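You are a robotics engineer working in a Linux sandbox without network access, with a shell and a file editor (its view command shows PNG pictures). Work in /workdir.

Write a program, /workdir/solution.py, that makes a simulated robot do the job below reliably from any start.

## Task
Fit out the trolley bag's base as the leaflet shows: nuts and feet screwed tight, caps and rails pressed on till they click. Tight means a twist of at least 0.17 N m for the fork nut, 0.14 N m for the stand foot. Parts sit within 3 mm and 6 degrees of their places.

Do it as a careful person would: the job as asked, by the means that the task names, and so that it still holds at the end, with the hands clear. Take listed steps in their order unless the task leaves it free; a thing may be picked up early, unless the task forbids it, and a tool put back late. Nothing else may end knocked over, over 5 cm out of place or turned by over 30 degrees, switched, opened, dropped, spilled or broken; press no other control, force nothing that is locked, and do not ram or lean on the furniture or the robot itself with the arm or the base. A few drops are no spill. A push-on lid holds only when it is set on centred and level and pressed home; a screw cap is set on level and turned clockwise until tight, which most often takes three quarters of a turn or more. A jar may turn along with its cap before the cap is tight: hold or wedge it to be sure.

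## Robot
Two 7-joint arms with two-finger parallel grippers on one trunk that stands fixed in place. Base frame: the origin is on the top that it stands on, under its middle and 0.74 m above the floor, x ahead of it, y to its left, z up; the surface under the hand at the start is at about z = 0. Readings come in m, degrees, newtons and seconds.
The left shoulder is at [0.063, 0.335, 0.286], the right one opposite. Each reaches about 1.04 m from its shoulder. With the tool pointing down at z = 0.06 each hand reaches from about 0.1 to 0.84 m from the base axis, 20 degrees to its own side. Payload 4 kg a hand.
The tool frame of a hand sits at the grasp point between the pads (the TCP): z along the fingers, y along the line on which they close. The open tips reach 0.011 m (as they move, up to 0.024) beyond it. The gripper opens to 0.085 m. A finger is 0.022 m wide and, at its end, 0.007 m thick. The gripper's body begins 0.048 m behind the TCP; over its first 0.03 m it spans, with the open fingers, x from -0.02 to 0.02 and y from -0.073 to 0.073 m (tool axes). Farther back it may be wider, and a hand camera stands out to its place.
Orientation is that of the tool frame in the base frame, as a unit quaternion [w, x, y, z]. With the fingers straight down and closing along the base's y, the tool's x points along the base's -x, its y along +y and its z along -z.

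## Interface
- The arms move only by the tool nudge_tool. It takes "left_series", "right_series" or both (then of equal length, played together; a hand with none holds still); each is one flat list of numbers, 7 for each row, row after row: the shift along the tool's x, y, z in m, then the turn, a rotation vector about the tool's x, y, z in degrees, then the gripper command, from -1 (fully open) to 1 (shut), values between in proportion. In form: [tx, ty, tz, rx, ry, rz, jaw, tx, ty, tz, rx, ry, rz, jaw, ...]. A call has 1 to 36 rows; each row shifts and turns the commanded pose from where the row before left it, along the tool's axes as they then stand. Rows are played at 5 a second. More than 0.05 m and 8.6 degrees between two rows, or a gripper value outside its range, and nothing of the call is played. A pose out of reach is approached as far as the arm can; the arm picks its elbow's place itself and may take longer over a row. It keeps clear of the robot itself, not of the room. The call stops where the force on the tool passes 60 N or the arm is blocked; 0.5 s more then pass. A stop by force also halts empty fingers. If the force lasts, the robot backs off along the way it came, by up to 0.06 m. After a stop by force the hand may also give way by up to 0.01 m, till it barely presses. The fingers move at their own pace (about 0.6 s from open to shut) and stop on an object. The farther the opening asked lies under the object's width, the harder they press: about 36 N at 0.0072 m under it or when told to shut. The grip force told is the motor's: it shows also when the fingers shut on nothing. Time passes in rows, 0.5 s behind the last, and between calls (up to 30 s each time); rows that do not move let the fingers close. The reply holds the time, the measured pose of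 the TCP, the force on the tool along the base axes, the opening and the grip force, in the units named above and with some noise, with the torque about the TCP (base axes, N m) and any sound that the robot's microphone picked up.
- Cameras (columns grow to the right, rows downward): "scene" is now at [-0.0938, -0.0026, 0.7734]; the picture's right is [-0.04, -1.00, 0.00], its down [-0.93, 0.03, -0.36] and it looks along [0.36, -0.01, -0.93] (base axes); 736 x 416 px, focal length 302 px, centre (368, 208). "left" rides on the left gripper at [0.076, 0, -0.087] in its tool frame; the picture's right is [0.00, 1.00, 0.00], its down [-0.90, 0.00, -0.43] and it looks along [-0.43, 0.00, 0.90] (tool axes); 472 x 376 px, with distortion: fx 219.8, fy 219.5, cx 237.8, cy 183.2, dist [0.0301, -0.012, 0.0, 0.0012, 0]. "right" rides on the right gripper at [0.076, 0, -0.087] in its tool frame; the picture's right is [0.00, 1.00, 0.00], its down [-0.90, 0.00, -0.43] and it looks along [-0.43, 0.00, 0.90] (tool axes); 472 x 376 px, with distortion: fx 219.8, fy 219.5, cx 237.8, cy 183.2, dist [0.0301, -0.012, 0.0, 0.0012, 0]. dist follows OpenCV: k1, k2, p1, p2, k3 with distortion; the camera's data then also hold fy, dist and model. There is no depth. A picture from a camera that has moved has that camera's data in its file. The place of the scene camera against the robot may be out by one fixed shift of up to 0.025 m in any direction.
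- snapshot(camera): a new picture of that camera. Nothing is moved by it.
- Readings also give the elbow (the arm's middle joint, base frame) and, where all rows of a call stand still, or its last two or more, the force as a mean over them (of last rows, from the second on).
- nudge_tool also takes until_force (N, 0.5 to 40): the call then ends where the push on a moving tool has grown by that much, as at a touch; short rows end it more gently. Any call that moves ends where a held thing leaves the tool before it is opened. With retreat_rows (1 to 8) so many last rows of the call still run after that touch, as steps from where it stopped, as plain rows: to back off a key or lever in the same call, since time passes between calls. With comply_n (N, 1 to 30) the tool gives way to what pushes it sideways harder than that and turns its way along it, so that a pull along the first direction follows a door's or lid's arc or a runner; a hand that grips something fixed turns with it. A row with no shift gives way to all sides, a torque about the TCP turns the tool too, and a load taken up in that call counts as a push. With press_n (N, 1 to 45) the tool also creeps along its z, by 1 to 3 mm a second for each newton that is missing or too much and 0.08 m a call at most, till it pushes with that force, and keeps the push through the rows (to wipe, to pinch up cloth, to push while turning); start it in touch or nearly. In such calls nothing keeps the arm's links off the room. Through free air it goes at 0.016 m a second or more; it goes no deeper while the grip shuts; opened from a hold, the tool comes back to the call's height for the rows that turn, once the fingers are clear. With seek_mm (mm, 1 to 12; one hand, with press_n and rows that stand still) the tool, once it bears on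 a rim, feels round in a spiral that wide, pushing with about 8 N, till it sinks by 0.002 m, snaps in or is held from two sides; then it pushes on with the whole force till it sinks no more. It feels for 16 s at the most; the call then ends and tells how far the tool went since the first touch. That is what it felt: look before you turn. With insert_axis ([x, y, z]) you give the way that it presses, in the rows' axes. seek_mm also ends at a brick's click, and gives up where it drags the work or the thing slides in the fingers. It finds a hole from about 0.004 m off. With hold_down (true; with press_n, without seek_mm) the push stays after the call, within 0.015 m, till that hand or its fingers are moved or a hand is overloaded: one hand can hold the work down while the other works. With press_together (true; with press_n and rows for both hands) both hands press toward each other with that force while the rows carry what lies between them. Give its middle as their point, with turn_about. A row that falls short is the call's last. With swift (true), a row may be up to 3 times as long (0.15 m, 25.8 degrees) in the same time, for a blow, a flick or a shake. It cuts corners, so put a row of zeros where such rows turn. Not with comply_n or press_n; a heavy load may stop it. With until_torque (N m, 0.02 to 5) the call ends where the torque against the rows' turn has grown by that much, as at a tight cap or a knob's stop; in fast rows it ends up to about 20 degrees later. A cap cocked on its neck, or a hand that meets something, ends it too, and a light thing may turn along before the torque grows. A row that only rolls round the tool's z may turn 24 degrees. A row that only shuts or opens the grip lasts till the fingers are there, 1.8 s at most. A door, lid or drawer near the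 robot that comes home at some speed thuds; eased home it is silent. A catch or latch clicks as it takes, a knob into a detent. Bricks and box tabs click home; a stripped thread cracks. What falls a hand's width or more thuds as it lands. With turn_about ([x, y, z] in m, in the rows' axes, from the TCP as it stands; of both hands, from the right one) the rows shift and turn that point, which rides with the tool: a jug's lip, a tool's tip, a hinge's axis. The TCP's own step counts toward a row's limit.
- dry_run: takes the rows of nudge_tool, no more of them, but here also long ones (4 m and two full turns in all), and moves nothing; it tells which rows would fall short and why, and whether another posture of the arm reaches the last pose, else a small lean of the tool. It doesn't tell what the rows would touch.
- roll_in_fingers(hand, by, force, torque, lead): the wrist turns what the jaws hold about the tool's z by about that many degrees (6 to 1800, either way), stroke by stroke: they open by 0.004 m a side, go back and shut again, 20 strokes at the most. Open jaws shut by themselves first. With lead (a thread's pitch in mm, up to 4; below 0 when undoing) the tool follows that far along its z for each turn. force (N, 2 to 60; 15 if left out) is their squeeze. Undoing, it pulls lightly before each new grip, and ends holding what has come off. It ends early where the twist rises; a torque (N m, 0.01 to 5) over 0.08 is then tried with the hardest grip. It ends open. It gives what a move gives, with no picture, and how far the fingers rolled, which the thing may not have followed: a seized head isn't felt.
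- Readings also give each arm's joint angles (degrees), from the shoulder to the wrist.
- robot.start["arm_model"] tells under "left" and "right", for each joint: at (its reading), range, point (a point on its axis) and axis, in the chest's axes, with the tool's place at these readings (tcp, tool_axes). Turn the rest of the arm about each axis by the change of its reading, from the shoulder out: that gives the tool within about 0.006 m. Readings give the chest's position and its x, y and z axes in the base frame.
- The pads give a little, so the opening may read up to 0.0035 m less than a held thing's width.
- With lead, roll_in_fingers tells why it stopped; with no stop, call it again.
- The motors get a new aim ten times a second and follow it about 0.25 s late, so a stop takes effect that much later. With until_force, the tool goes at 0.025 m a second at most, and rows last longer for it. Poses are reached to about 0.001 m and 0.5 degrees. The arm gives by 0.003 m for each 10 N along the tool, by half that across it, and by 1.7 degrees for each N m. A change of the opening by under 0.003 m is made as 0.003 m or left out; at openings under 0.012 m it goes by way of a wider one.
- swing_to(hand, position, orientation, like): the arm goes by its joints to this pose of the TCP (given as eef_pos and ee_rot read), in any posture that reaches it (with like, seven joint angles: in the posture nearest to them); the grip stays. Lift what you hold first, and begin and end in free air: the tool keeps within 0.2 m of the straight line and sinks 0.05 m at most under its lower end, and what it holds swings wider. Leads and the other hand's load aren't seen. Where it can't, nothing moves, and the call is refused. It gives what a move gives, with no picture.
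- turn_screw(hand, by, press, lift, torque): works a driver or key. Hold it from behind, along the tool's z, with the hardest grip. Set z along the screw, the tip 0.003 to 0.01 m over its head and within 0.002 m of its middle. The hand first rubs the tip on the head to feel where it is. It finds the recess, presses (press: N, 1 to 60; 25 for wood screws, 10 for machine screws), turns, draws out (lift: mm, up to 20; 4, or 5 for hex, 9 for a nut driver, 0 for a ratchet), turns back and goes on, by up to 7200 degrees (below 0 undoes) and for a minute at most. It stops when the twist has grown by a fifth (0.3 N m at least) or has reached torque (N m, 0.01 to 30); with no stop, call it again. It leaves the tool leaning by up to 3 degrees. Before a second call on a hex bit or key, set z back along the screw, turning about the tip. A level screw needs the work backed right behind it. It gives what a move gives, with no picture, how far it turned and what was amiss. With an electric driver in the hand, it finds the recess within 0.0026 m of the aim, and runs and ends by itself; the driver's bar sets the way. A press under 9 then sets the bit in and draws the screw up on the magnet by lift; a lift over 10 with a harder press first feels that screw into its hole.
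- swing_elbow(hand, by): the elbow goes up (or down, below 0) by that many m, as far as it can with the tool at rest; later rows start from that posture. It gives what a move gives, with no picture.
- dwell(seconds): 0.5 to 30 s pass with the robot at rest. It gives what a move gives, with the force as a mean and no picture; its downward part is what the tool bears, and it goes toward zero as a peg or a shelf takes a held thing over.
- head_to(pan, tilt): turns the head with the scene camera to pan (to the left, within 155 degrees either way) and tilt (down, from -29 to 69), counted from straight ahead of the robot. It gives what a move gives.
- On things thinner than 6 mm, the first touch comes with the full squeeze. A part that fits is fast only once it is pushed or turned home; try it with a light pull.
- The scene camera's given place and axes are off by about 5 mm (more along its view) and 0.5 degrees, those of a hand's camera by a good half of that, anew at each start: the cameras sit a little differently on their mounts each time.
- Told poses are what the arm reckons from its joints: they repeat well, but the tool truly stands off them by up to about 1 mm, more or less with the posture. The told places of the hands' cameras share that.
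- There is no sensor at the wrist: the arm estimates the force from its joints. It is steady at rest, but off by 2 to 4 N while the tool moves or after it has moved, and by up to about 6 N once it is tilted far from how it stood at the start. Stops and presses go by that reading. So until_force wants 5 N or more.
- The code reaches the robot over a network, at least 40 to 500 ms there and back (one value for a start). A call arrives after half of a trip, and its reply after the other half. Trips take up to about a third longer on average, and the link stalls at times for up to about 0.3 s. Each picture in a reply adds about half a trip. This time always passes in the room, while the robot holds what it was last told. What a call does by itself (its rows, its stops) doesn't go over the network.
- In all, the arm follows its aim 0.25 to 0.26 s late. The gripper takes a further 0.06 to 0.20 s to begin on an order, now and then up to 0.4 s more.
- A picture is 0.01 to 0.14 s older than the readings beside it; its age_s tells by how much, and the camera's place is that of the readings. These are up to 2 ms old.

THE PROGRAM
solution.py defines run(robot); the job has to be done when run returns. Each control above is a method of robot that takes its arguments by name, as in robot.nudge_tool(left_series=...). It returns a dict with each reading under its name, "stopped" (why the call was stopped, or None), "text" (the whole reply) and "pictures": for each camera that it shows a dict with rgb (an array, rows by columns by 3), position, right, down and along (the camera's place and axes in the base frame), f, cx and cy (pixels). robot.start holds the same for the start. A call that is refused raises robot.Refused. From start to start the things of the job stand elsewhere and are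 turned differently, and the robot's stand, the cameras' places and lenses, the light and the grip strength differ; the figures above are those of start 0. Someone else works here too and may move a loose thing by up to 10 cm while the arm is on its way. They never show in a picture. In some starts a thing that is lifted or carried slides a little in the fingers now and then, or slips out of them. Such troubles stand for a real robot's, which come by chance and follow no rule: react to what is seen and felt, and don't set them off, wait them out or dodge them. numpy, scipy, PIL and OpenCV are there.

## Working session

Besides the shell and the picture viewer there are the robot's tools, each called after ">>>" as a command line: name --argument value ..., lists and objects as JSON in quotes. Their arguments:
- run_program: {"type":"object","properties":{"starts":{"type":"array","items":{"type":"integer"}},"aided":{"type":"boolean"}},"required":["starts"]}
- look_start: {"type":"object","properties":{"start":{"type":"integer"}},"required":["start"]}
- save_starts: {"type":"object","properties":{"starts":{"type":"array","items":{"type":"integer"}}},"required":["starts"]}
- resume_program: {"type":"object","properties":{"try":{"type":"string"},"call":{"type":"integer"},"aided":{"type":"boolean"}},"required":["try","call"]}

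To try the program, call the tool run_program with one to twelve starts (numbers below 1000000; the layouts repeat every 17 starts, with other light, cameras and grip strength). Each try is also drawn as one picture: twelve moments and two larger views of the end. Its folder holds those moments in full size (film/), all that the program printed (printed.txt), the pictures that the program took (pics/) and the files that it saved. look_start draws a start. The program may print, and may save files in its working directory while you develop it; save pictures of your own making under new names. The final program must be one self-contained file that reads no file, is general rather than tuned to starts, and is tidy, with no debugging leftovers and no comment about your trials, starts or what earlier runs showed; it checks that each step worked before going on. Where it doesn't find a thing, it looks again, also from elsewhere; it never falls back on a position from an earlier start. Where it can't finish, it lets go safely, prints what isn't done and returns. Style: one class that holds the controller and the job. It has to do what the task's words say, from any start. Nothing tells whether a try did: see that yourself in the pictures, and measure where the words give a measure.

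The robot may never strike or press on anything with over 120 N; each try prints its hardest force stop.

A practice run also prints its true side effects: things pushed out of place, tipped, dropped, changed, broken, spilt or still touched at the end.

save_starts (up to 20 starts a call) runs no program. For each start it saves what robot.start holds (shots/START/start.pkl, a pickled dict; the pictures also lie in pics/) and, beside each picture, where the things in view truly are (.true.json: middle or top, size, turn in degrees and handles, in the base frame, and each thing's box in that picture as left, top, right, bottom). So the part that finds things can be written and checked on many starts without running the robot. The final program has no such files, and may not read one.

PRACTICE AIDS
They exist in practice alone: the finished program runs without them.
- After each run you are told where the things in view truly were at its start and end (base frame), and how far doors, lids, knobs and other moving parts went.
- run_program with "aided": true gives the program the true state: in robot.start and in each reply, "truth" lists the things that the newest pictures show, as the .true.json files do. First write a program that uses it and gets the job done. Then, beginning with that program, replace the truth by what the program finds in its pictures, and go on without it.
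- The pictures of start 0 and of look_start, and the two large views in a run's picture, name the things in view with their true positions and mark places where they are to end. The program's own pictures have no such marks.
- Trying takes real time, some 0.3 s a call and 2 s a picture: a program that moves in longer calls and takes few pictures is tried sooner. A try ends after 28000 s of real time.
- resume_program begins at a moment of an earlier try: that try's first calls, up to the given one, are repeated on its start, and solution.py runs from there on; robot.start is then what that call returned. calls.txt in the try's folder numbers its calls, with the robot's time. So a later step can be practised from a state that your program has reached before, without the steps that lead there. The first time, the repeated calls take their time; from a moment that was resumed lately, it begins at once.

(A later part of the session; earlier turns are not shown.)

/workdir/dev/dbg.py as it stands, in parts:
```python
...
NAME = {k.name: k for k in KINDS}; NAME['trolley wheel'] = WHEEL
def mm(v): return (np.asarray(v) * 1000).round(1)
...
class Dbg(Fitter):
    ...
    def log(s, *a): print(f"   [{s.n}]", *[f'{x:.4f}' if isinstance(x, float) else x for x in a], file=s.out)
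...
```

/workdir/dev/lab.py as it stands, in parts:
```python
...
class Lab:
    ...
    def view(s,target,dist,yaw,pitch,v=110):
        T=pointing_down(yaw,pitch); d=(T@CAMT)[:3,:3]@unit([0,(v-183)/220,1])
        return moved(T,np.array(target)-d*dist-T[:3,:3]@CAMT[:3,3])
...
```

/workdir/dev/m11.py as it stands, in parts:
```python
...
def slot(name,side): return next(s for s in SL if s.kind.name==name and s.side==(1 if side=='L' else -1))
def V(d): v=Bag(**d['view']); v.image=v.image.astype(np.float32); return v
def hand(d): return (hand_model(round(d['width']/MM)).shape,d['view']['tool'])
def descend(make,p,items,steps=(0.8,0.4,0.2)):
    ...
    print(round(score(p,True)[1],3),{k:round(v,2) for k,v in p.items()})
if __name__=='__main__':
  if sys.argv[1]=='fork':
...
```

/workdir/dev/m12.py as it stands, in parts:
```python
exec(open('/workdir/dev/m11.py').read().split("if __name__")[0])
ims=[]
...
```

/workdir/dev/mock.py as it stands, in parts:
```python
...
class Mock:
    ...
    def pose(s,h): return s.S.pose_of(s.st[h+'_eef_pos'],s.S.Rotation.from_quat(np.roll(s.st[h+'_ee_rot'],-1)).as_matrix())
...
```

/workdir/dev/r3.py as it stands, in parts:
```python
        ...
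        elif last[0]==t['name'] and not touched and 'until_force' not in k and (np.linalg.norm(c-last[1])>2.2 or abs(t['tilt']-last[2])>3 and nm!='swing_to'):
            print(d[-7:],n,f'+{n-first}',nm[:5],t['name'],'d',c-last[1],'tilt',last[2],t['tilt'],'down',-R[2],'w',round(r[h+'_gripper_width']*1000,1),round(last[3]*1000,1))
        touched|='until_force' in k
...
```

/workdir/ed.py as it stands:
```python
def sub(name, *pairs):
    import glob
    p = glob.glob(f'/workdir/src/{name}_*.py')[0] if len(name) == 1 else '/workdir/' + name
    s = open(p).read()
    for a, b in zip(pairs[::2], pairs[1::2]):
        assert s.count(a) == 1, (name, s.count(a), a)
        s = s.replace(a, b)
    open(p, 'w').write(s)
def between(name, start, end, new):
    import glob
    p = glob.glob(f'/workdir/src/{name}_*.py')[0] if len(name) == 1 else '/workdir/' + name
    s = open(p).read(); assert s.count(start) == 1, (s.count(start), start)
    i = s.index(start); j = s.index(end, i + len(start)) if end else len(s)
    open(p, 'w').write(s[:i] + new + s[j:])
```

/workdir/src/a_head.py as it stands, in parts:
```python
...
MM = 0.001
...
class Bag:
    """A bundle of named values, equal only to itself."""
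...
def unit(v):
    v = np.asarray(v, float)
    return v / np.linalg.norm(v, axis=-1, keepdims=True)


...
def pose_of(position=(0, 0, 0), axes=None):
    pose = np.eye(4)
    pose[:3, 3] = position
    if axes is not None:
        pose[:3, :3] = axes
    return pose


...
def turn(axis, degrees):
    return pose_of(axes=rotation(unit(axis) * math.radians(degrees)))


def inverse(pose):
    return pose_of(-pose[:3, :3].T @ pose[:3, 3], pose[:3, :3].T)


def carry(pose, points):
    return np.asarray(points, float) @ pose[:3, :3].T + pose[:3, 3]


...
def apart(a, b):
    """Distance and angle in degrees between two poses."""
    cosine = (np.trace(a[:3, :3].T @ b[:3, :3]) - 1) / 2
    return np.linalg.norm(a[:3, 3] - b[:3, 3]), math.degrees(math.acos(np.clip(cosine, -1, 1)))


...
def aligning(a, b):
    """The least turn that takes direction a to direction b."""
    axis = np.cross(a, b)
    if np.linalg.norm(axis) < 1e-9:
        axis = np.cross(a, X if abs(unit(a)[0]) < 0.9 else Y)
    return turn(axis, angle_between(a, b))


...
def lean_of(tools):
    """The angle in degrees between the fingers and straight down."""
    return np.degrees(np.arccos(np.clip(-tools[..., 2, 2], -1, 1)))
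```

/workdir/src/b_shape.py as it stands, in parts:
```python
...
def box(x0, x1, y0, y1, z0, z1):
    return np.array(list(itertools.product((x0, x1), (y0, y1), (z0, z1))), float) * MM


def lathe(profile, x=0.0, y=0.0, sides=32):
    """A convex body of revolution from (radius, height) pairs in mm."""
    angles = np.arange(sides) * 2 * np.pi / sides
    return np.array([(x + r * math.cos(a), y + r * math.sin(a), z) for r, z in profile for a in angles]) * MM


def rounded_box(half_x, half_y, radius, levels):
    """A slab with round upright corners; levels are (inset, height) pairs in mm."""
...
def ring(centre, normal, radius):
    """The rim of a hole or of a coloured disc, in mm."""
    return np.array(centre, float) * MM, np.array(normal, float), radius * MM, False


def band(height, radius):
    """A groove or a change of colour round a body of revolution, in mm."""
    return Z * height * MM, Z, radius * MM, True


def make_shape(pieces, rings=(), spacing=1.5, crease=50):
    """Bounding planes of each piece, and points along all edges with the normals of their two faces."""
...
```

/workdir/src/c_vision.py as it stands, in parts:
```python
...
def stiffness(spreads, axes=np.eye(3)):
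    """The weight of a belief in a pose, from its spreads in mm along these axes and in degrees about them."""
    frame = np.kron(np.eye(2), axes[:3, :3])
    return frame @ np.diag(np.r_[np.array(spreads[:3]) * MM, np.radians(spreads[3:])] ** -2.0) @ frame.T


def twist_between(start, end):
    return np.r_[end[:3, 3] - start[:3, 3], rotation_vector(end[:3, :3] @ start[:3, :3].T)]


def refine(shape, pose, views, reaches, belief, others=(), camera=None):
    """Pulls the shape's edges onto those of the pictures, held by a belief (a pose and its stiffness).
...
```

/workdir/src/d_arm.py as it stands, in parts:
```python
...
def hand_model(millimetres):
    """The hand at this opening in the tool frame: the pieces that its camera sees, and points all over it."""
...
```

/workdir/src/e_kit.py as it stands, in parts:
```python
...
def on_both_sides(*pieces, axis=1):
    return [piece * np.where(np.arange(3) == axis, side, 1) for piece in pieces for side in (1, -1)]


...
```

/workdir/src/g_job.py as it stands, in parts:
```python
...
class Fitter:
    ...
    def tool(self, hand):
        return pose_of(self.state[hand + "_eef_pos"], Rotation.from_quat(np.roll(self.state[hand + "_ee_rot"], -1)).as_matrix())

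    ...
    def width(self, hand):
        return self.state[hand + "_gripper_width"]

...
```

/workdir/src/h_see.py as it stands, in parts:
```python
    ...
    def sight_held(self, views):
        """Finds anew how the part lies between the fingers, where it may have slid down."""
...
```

View /workdir/v/a.png

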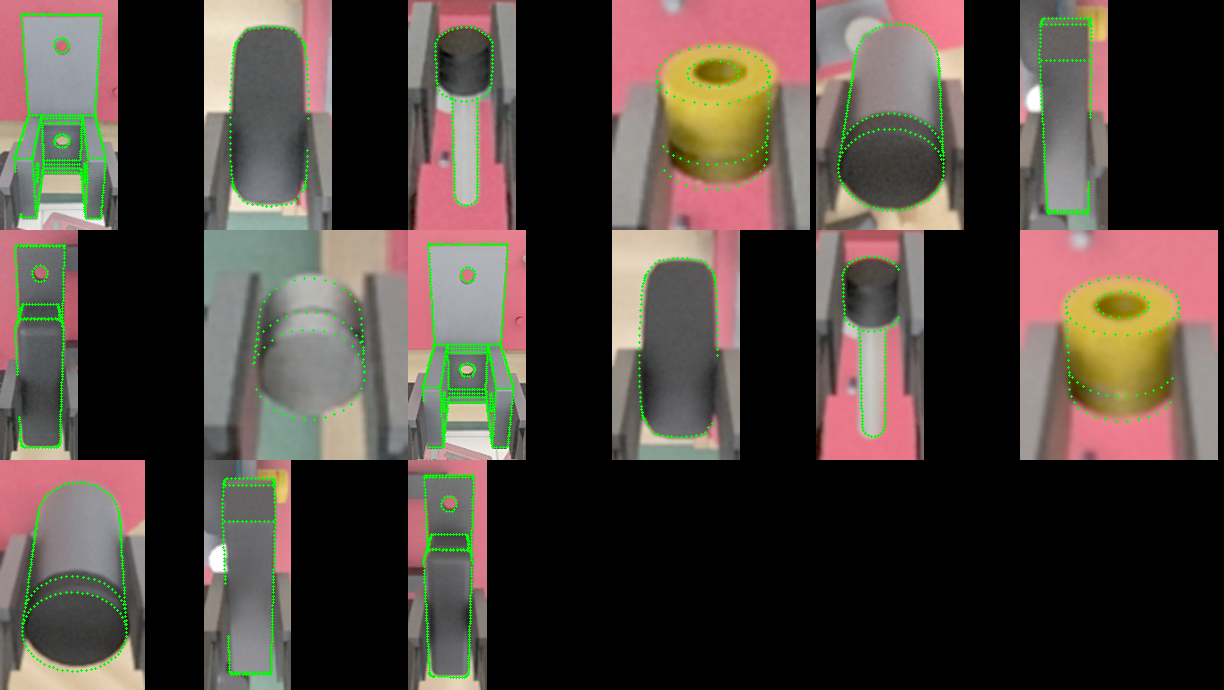

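```bash
cd /workdir && export OMP_NUM_THREADS=1 OPENBLAS_NUM_THREADS=1 && python3 - <<'E'
from ed import *
between('h','    def sight_held(self, views):','    # ------------------------------------------------------------ finding the parts','''    def sight_held(self, view, grounded=False):
        """Finds anew how the part lies between the fingers.

        One picture doesn't tell its depth: a part on the ground is sought sideways, and a carried one downwards.
        """
        held = self.held
        riding = [Bag(**{**vars(view), "pose": inverse(view.tool) @ view.pose, "blind": None, "matter": None})]
        fingers = [(hand_model(round(self.width(held.hand) / MM)).shape, np.eye(4))]
        axes = aligning(Z, unit(-view.tool[2, :3] * (1, 0, 1) + 1e-6 * Z)) @ turn(Y, 90 * grounded)
        hold, pivot = stiffness((0.08, 0.1, 0.5, 0.1, 0.4, 0.1), axes), carry(held.in_hand, held.kind.shape.middle) * Z
        best = None
        for slid, tipped in itertools.product((0, 3, -3, 6), (0, 4, -4, 9, -9)):
            start = pose_of(pivot + axes[:3, 2] * slid * MM) @ turn(Y, tipped) @ pose_of(-pivot) @ held.in_hand
            fit = refine(held.kind.shape, start, riding, (3, 2, 2), (start, hold), fingers)
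            distance, angle = apart(fit.pose, held.in_hand)
            fit.merit = fit.share - 0.01 * (distance / MM + angle)
            best = max(best or fit, fit, key=lambda fit: fit.merit)
            if best.merit > 0.75:
                break
        self.log("  held share", best.share, best.length)  #D
        if best.share > 0.4:
            held.in_hand = best.pose

''')
E
cat > dev/m13.py <<'E'
exec(open('/workdir/dev/m11.py').read().split("if __name__")[0])
import collections
res=collections.defaultdict(list); cur=None
for d in D:
    if not d['held'] or d['tryno']>1 or d['kind'] not in sys.argv[1]: continue
    k=NAME[d['kind']]; v=V(d); T=v.tool; sl=slot(d['kind'],d['side'])
    c=[t for t in d['truth'] if NAME.get(t['name']) is k and np.linalg.norm(t['centre']-T[:3,3])<.05]
    if not c or lean_of(T)>4: continue
    t=c[0]; p=carry(inverse(T),t['centre'])
    if cur is None or cur[0]!=(d['run'],d['n0']):
        G=[g for g in k.grasps if abs(g.width-d['width'])<.002 and min(apart(pose_of(axes=P[:3,:3]),pose_of(axes=T[:3,:3]))[1] for P in d['pan']@sl.pose@k.twins@g.pose)<(12 if k.round else 5) and lean_of(d['pan']@sl.pose@k.twins@g.pose).min()<1]
        if not G: continue
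        g=min(G,key=lambda g:np.linalg.norm(carry(inverse(g.pose),k.shape.middle)-p)+g.cost*.001)
        f=Dbg.__new__(Dbg); f.log=lambda *a:setattr(f,'sh',a[1]); f.state={d['hand']+'_gripper_width':d['width']}; f.held=Bag(kind=k,hand=d['hand'],in_hand=inverse(g.pose)); cur=[(d['run'],d['n0']),f.held.in_hand,0]
        H0=p-carry(f.held.in_hand,k.shape.middle)
    if cur[2]>=2: continue
    t0=time.time(); old=f.held.in_hand; Fitter.sight_held(f,v,cur[2]==0); new=f.held.in_hand
    dm=carry(new,k.shape.middle)-carry(old,k.shape.middle)
    res[d['kind'],cur[0]].append(f"{'H'+str(mm(H0)) if cur[2]==0 else ''} d{mm(dm)} p{np.degrees(twist_between(old,new)[4]):4.1f} e{f.sh:.2f} t{t['tilt']} {time.time()-t0:.1f}s"+(f" err{mm(p-carry(new,k.shape.middle))}" if cur[2] else '')); cur[2]+=1
for k,v in sorted(res.items()): print(k[0][-6:],k[1],' | '.join(v).replace('  ',' '))
E
(python3 dev/m13.py "wheel fork,fork nut,axle pin" > /tmp/a.txt &  python3 dev/m13.py "axle cap,stand foot,skid rail,grab handle,handle cap" > /tmp/b.txt; wait); cat /tmp/a.txt /tmp/b.txt | awk '{c[$1]++; if(c[$1]<=11)print}'
```

```text
le pin (0, 208) H[ 1.7 0. -2.4] d[-0.2 -0.1 -0. ] p-0.0 e0.56 t90 0.2s | d[ 0.3 0. -3. ] p-9.0 e0.70 t91 0.1s err[1.8 0.4 1.1]
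le pin (0, 274) H[ 1.5 0.7 -4.4] d[-2.1 -0.3 2.2] p-3.9 e0.65 t88 0.1s | d[ 0. -0.2 0.1] p 0.0 e0.57 t87 0.1s err[ 3.5 0.6 -6.4]
le pin (1, 217) H[ 0.9 -0.4 -1.2] d[-1. -0.2 2.2] p-4.1 e0.85 t91 0.0s | d[ 0. -0.2 0.6] p-0.1 e0.62 t90 0.1s err[ 1.3 0.7 -2.8]
le pin (2, 223) H[ 0.1 0.1 -0.8] d[-0.1 0.1 -0.1] p-0.2 e0.62 t89 0.1s | d[ 0.4 0.3 -3.9] p-9.3 e0.78 t90 0.1s err[-0.6 -1.  3.3]
le pin (2, 243) H[ 0.6 -0.7 -0.3] d[-0.7 -0.1 2.2] p-4.0 e0.76 t90 0.1s | d[-0. -0.2 0.1] p-0.0 e0.74 t90 0.2s err[ 1.2 -0.7 -3. ]
le pin (3, 183) H[-0.7 0.9 -0.8] d[-0.5 0.1 -0. ] p-0.1 e0.58 t91 0.1s | d[ 0.1 0.1 -1.9] p 0.2 e0.67 t91 0.1s err[-0.1 0.3 -0. ]
le pin (3, 207) H[ 1.4 0.1 -1.5] d[0. 0. 0.] p 0.0 e0.35 t90 0.1s | d[ 0.4 -0.2 -4.3] p-9.1 e0.72 t91 0.1s err[1.1 0.3 3.1]
le pin (5, 215) H[ 0.9 1.5 -3.6] d[-1. -0.3 -0. ] p-0.0 e0.61 t89 0.1s | d[-0.1 -0.1 1.8] p-4.0 e0.66 t88 0.1s err[ 1.6 1.9 -4.6]
le pin (5, 334) H[-0.2 0.3 -0.9] d[ 0.3 -0.2 -0. ] p-0.0 e0.50 t90 0.1s | d[ 0.4 -0.3 -3.7] p-9.3 e0.77 t91 0.1s err[-0.9 1.7 3.2]
le pin (6, 190) H[-0.7 -0.9 -2.3] d[-0.7 0.2 0. ] p-0.1 e0.61 t89 0.1s | d[-0.  0.1 -0.7] p-0.2 e0.66 t89 0.1s err[ 0.3 -0.6 -1.3]
le pin (6, 210) H[-0.3 -0. -0.8] d[-0.4 0.1 -0.1] p-0.2 e0.71 t90 0.1s | d[-0. -0. -0.4] p-0.4 e0.79 t91 0.0s err[ 0.2 0. -0.8]
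rk nut (1, 66) H[-0.2 -0.2 -0.1] d[-0.6 -0. -0. ] p 0.1 e0.87 t1 0.0s | d[-0. -0.2 -0.1] p-0.1 e0.87 t1 0.0s err[ 0.2 -0.1 0.2]
rk nut (3, 67) H[0.6 0.7 0.6] d[ 0.7 -0.1 0. ] p-0.1 e0.83 t0 0.0s | d[-0. -0.1 -0.5] p 0.0 e0.50 t1 0.1s err[-0.6 -0.9 1.6]
rk nut (8, 67) H[-0.8 0.5 0.8] d[0.4 0. 0. ] p 0.1 e0.90 t1 0.0s | d[-0.1 0. -0.7] p 0.3 e0.87 t0 0.0s err[-0.5 0.7 0.6]
rk nut (9, 67) H[-0.2 0.8 0.2] d[-0.3 0. -0. ] p-0.2 e0.78 t0 0.0s | d[-0.  0.1 -0.5] p-0.1 e0.82 t2 0.0s err[-0.9 0.8 0.1]
rk nut (10, 66) H[-0.3 0.2 -0.7] d[-0.6 -0.1 -0. ] p-0.1 e0.72 t1 0.1s | d[-0. -0. -0.7] p-0.0 e0.91 t1 0.0s err[-0.2 0.9 0.8]
rk nut (14, 67) H[-1.1 -0.1 0.9] d[-0. -0.2 -0. ] p 0.0 e0.70 t1 0.1s | d[-0. -0.1 0. ] p-0.1 e0.86 t1 0.0s err[-0.8 0.9 0.9]
rk nut (14, 91) H[ 0.3 -0.2 0.4] d[-0.1 -0.1 -0. ] p-0.1 e0.80 t1 0.0s | d[-0.  0.1 -0.6] p-0.0 e0.85 t1 0.0s err[0.3 0.1 1. ]
wheel (0, 157) H[ 1.1 -0.3 -0.8] d[-0.1 -0.1 -0. ] p-0.0 e0.65 t90 0.2s | d[-0. -0.1 -0.3] p 0.0 e0.69 t90 0.1s err[ 0.3 -0.4 -0.5]
wheel (0, 177) H[ 0.9 -0.7 -0.8] d[ 0. -0. -0.] p 0.0 e0.62 t91 0.1s | d[-0. -0.1 -0.1] p 0.0 e0.69 t91 0.1s err[ 1.3 -0.7 -0.9]
wheel (1, 131) H[ 0.6 -0.3 -0.2] d[0.2 0.1 0. ] p 0.0 e0.75 t90 0.1s | d[-0.1 0.1 -1. ] p 0.0 e0.74 t90 0.1s err[ 0. -0. 0.]
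wheel (1, 163) H[0.3 0. 0.1] d[-0.2 0. -0. ] p 0.0 e0.74 t90 0.1s | d[-0.  0. -0.3] p 0.0 e0.74 t91 0.1s err[ 0.5 -0.4 0.1]
wheel (2, 148) H[-0. -0. -0.9] d[-0. 0. -0.] p 0.0 e0.72 t89 0.1s | d[-0.  0. -0.1] p 0.0 e0.73 t89 0.1s err[-0.7 0.9 -0.7]
wheel (2, 180) H[-0.4 0.3 -0.2] d[0. 0. 0.] p 0.0 e0.68 t90 0.1s | d[-0.  0. -0.4] p 0.0 e0.69 t90 0.1s err[-0.2 -0.2 -0.8]
wheel (3, 132) H[ 0.1 0.9 -1. ] d[ 0.2 -0.1 -0. ] p 0.0 e0.64 t91 0.1s | d[-0. -0. -0.4] p 0.0 e0.72 t91 0.1s err[ 0.4 0.5 -0.6]
wheel (3, 164) H[ 0.3 0.6 -0.8] d[-0.1 -0.1 -0. ] p 0.0 e0.56 t89 0.1s | d[-0.  0. -0.6] p 0.0 e0.59 t89 0.1s err[-0.6 1.1 -0.3]
wheel (5, 176) H[ 1.6 0.3 -0.8] d[ 0.1 0. -0. ] p 0.0 e0.69 t91 0.1s | d[-0. -0. -0.7] p 0.0 e0.61 t91 0.1s err[ 1.6 0.7 -1. ]
wheel (5, 196) H[ 1.6 0.3 -1. ] d[ 0. 0. -0.] p 0.0 e0.69 t91 0.1s | d[0. 0. 0.5] p-0.0 e0.66 t91 0.1s err[ 1.5 1.5 -0.3]
wheel (6, 151) H[-0.7 0.8 -0.8] d[-0.4 -0. -0. ] p 0.0 e0.69 t91 0.1s | d[-0.  0.1 -0.7] p 0.0 e0.71 t91 0.1s err[ 0.5 0.6 -1. ]
l fork (0, 25) H[ 0.4 -1. -0.3] d[-0.3 -0.5 0. ] p-0.1 e0.68 t0 0.3s | d[-0.  0.4 0.1] p 0.0 e0.65 t1 0.3s err[ 1. -0.4 0.7]
l fork (0, 45) H[-0.9 0.3 2.2] d[0.3 0.5 1.7] p-2.1 e0.70 t2 0.3s | d[-0.  0.1 0.6] p-0.6 e0.75 t0 0.3s err[-0.6 -0.1 -0.5]
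l fork (1, 25) H[ 0.2 0.3 -0.1] d[-0. -0.6 -0.1] p-0.5 e0.76 t0 0.0s | d[ 0.1 0.4 -0.4] p-0.1 e0.78 t0 0.0s err[ 0.4 0.7 -0.5]
l fork (1, 45) H[ 0.1 -0.  0.2] d[ 0.1 -0.6 0. ] p 0.2 e0.73 t1 0.3s | d[0. 0. 3.6] p-4.2 e0.81 t4 0.3s err[ 0.6 -0.1 -0.3]
l fork (2, 25) H[ 0.3 -0.4 0.2] d[-0.7 0.1 0. ] p-0.3 e0.76 t0 0.3s | d[ 0.2 -0.3 0.1] p-0.2 e0.78 t0 0.0s err[ 1.  0.1 -0. ]
l fork (2, 45) H[ 0.3 -0.3 -0.5] d[-0.4 -0.1 -0. ] p-0.2 e0.78 t0 0.0s | d[ 0.2 -0.2 0.1] p-0.1 e0.79 t0 0.0s err[ 1.1 -0.4 -0.7]
l fork (3, 25) H[ 0.4 -0.3 0.1] d[ 0. -0.4 -0. ] p-0.3 e0.65 t0 0.3s | d[-0.1 -0. -0.8] p 0.2 e0.64 t0 0.3s err[-0.3 0.3 1.2]
l fork (3, 46) H[ 0. -0.5 -0.7] d[-1.1 -0.4 -1.6] p 1.5 e0.65 t0 0.3s | d[ 0.4 0.1 -0.8] p-1.2 e0.73 t1 0.3s err[ 0. -0.3 1.7]
l fork (5, 25) H[ 0.1 0.5 -1. ] d[-0.5 0.2 -1.6] p 1.3 e0.70 t0 0.3s | d[ 0.2 0. -0.1] p-0.4 e0.73 t0 0.3s err[0.2 0.4 0.4]
l fork (5, 45) H[ 0.5 -1.2 -0.1] d[-0.5 -0.3 -0.1] p 0.3 e0.73 t0 0.3s | d[ 0.1 0. -0.2] p 0.0 e0.81 t0 0.0s err[ 0.9 -0.9 0.2]
l fork (6, 25) H[ 1.6 0.2 -0.4] d[-0.  0.1 -0.1] p-0.6 e0.64 t0 0.3s | d[-0.1 -0.2 -0.2] p 0.1 e0.70 t0 0.3s err[ 1.6 0.3 -0. ]
handle (0, 575) H[0.4 0.2 2.2] d[0.4 0. 0. ] p-4.1 e0.56 t0 0.3s | d[-0.5 -0.2 2.5] p 1.1 e0.67 t2 0.2s err[ 0.3 0.2 -0.4]
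handle (1, 441) H[ 0.4 -0.1 -0.1] d[-0. -0. 0.] p-0.1 e0.68 t1 0.2s | d[-0.3 0.  1.7] p 0.6 e0.73 t1 0.2s err[ 0.7 -0. -1.9]
handle (2, 527) H[ 0.6 -0.4 -1.4] d[0.2 0.1 0. ] p 0.3 e0.67 t1 0.2s | d[-0.  0.  0.1] p 0.3 e0.73 t0 0.2s err[-0.2 -1.1 -1.5]
handle (3, 531) H[-0.8 -0.1 -0.9] d[-0.4 0.1 -0. ] p-0.7 e0.69 t1 0.2s | d[-0. -0.4 -0.3] p 0.0 e0.65 t2 0.3s err[-0.5 -0.2 0.2]
handle (5, 612) H[ 2.4 0.1 -0.8] d[1. 0. 0.] p-0.4 e0.63 t1 0.2s | d[0. 0.1 0.2] p-0.2 e0.70 t0 0.2s err[ 0.8 0.2 -0.7]
handle (6, 406) H[-0.7 0.4 -0.3] d[-1.3 0.1 0. ] p-0.2 e0.63 t0 0.2s | d[ 0.2 -0.1 0.6] p-0.4 e0.65 t1 0.2s err[ 1.2 0.8 -1.1]
handle (7, 532) H[ 0.  0.1 -1.5] d[0.5 0.4 0. ] p-0.6 e0.54 t0 0.2s | d[-0.5 -0.2 -0.1] p-2.6 e0.60 t2 0.2s err[ 0.3 -1.2 -0.7]
handle (8, 510) H[ 0.5 0.6 -1.6] d[0. 0.2 0. ] p 0.1 e0.66 t1 0.2s | d[ 0.1 -0.1 -0.2] p-0.2 e0.69 t1 0.2s err[ 0.4 0.9 -0.5]
handle (14, 505) H[-0.2 0.5 -0.2] d[-0.1 -0. -0. ] p-0.3 e0.55 t1 0.2s | d[-0.1 -0. -0.3] p 0.3 e0.58 t2 0.2s err[ 0.3 0.7 -0.2]
d rail (1, 396) H[-0.7 -0.3 -0.6] d[-1.6 0.1 0. ] p-0.8 e0.71 t1 0.1s | d[-0.2 0.2 0.9] p 0.5 e0.72 t1 0.1s err[ 0.6 -0.1 -1.8]
d rail (1, 418) H[-0.7 0.1 4.8] d[0. 0. 0.] p 0.0 e0.38 t1 0.1s | d[-0.2 0.1 6.5] p 0.5 e0.60 t2 0.1s err[-0.1 0.6 -1.6]
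d rail (2, 480) H[-0.2 0.4 -0.2] d[-0.2 -0.  0. ] p-0.2 e0.48 t1 0.1s | d[-0. -0.1 -0.2] p-0.1 e0.54 t1 0.1s err[-0.5 0.1 -0.2]
d rail (2, 503) H[-0.6 0.2 0.1] d[-0.5 -0.1 -0. ] p 0.2 e0.43 t1 0.1s | d[ 0. -0.1 0.5] p-0.1 e0.56 t1 0.1s err[-0.3 0.5 -0.1]
d rail (3, 461) H[-0.7 0.  0.1] d[-0.2 -0.3 0. ] p-0.4 e0.48 t1 0.1s | d[-0.  0.1 0.8] p 0.1 e0.63 t1 0.1s err[ 0.3 0.6 -1.1]
d rail (5, 561) H[-0.3 -0.9 1.7] d[0.8 0.1 0. ] p-3.8 e0.62 t0 0.1s | d[-0.1 -0.  2.6] p 4.3 e0.70 t1 0.1s err[-1.3 -0.8 -0.2]
d rail (5, 583) H[-1.4 -0. -1.1] d[ 0.1 0.1 -0. ] p 0.0 e0.70 t0 0.1s | d[-0.  0.2 -1. ] p-0.2 e0.69 t1 0.1s err[-2.3 -0.4 0. ]
d rail (6, 360) H[ 0.1 -0.5 -0.8] d[-0.2 0.2 0. ] p-0.2 e0.66 t0 0.1s | d[-0.1 0.  0.1] p 0.1 e0.73 t1 0.1s err[ 0.3 -0.2 -0.6]
d rail (6, 383) H[ 0.8 -0.9 1.1] d[0.6 0.1 0. ] p-0.7 e0.57 t0 0.1s | d[-0.4 0.2 1.9] p 1.4 e0.66 t1 0.1s err[ 0.3 -0.1 -0.2]
d rail (7, 487) H[ 0.8 -0.4 1.2] d[ 1. -0.1 0. ] p-0.3 e0.51 t1 0.1s | d[-0.  0.1 0.3] p 0.0 e0.52 t1 0.1s err[ 0.4 -0.2 1.4]
d rail (7, 509) H[ 0.5 -0.6 1.3] d[-0.1 0.  0. ] p-4.1 e0.54 t3 0.1s | d[-0.4 0.1 2.3] p 1.2 e0.61 t2 0.1s err[ 1.1 0. -0.4]
```

```bash
cd /workdir && export OMP_NUM_THREADS=1 OPENBLAS_NUM_THREADS=1 && cat > dev/m14.py <<'E'
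exec(open('/workdir/dev/m11.py').read().split("if __name__")[0])
def items_of(kind,tilt):
    k=NAME[kind]; out=[]
    for d in D:
        if not d['held'] or d['kind']!=kind: continue
        T=d['view']['tool']; c=[t for t in d['truth'] if NAME.get(t['name']) is k and np.linalg.norm(t['centre']-T[:3,3])<.05]
        if not c or abs(c[0]['tilt']-tilt)>1: continue
        R=min(d['pan']@slot(kind,d['side']).pose@k.twins,key=lambda P:0)
        if abs(T[:3,1]@R[:3,1 if not k.round else 0 if tilt else 2])<0.99 and not (k.round and not tilt): continue
        P=pose_of(c[0]['centre'],R[:3,:3])@pose_of(-k.shape.middle); ray=unit(P[:3,3]-d['view']['pose'][:3,3])
        out.append(dict(v=V(d),pose=P,belief=(P,stiffness((.7,.7,.01,.1,.1,.1),aligning(Z,ray))),others=[hand(d)]))
    print(kind,len(out)); return out[::max(1,len(out)//36)][:40]
st=(0.4,0.2,0.1)
if sys.argv[1]=='a':
    descend(lambda r0,r1,h0,h1,r,l1,l2,rt:make_shape([lathe([(r0,h0),(r1,h1),(r1,0)]),lathe([(r,0),(r,l1),(rt,l2)],sides=20)]),dict(r0=7,r1=7.9,h0=-14,h1=-13,r=3.7,l1=47.4,l2=49,rt=2.2),items_of('axle pin',90),st)
    descend(lambda r0,r1,L,b,bz:make_shape([lathe([(r0,0),(r1,L)])],[ring((0,0,0),-Z,b),band(bz,r1)]),dict(r0=9,r1=8.9,L=15.9,b=4.1,bz=11),items_of('axle cap',90),st)
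    descend(lambda r0,r1,r2,h0,h1:make_shape([lathe([(r0,-h0),(r1,-h1),(r2,0),(r1,h1),(r0,h0)],sides=40)]),dict(r0=23,r1=27,r2=28,h0=10.5,h1=7.2),items_of('wheel',90),st)
else:
    descend(lambda a,w,h,b,w2,H:make_shape([np.vstack([box(-a,a,-w,w,0,h),box(-b,b,-w2,w2,H,H)])],crease=30),dict(a=46,w=9,h=9,b=35.6,w2=9,H=17),items_of('skid rail',0),st)
    descend(lambda a,w,t,b,w2,H,w3,hx:make_shape([box(-a,a,-w,w,0,t),rounded_box(b,w2,2,[(1,23.5),(0,24.5),(0,H-1.7),(1.6,H)]),*on_both_sides(box(25,b,-w3,w3,t,23.5),axis=0)],[ring((s*hx,0,t),Z,3.6) for s in (1,-1)]),dict(a=60,w=11,t=5,b=33,w2=9.7,H=33.7,w3=8.8,hx=48),items_of('grab handle',0),st)
    descend(lambda r0,r1,H,bz:make_shape([lathe([(r0,0),(r1,H)])],[band(bz,r1+.3)]),dict(r0=17,r1=14,H=62,bz=56),items_of('stand foot',0),st)
E
(python3 dev/m14.py a > /tmp/a.txt &  python3 dev/m14.py b > /tmp/b.txt; wait); cat /tmp/a.txt /tmp/b.txt | awk 'NR%5==1||NR%5==2||NR%5==0'
```

```text
axle pin 64
0.634 {'r0': 7, 'r1': 7.9, 'h0': -14, 'h1': -13, 'r': 3.7, 'l1': 47.4, 'l2': 49, 'rt': 2.2}
0.758 {'r0': 6.9, 'r1': 7.4, 'h0': -13.7, 'h1': -13.1, 'r': 4.0, 'l1': 47.3, 'l2': 48.6, 'rt': 2.4}
axle cap 56
0.66 {'r0': 9, 'r1': 8.9, 'L': 15.9, 'b': 4.1, 'bz': 11}
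0.832 {'r0': 9, 'r1': 8.4, 'L': 15.6, 'b': 4.2, 'bz': 10.4}
wheel 0
skid rail 41
0.606 {'a': 46, 'w': 9.2, 'h': 8.2, 'b': 35.8, 'w2': 8.2, 'H': 16.8}
0.626 {'a': 46, 'w': 9.3, 'h': 8.2, 'b': 35.8, 'w2': 8.3, 'H': 16.8}
grab handle 16
0.694 {'a': 60, 'w': 11, 't': 5, 'b': 32.8, 'w2': 9.3, 'H': 33.7, 'w3': 8.0, 'hx': 47.6}
0.692 {'a': 59.8, 'w': 11.1, 't': 4.9, 'b': 32.8, 'w2': 9.3, 'H': 33.7, 'w3': 8.0, 'hx': 47.6}
stand foot 36
0.606 {'r0': 17, 'r1': 14.2, 'H': 62, 'bz': 55.8}
0.606 {'r0': 17, 'r1': 14.2, 'H': 62, 'bz': 55.8}Traceback (most recent call last):
  File "/workdir/dev/m14.py", line 17, in <module>
    descend(lambda r0,r1,r2,h0,h1:make_shape([lathe([(r0,-h0),(r1,-h1),(r2,0),(r1,h1),(r0,h0)],sides=40)]),dict(r0=23,r1=27,r2=28,h0=10.5,h1=7.2),items_of('wheel',90),st)
    ~~~~~~~^^^^^^^^^^^^^^^^^^^^^^^^^^^^^^^^^^^^^^^^^^^^^^^^^^^^^^^^^^^^^^^^^^^^^^^^^^^^^^^^^^^^^^^^^^^^^^^^^^^^^^^^^^^^^^^^^^^^^^^^^^^^^^^^^^^^^^^^^^^^^^^^^^^^^^^^^^^^^^^
  File "<string>", line 16, in descend
  File "<string>", line 14, in score
ZeroDivisionError: division by zero
```

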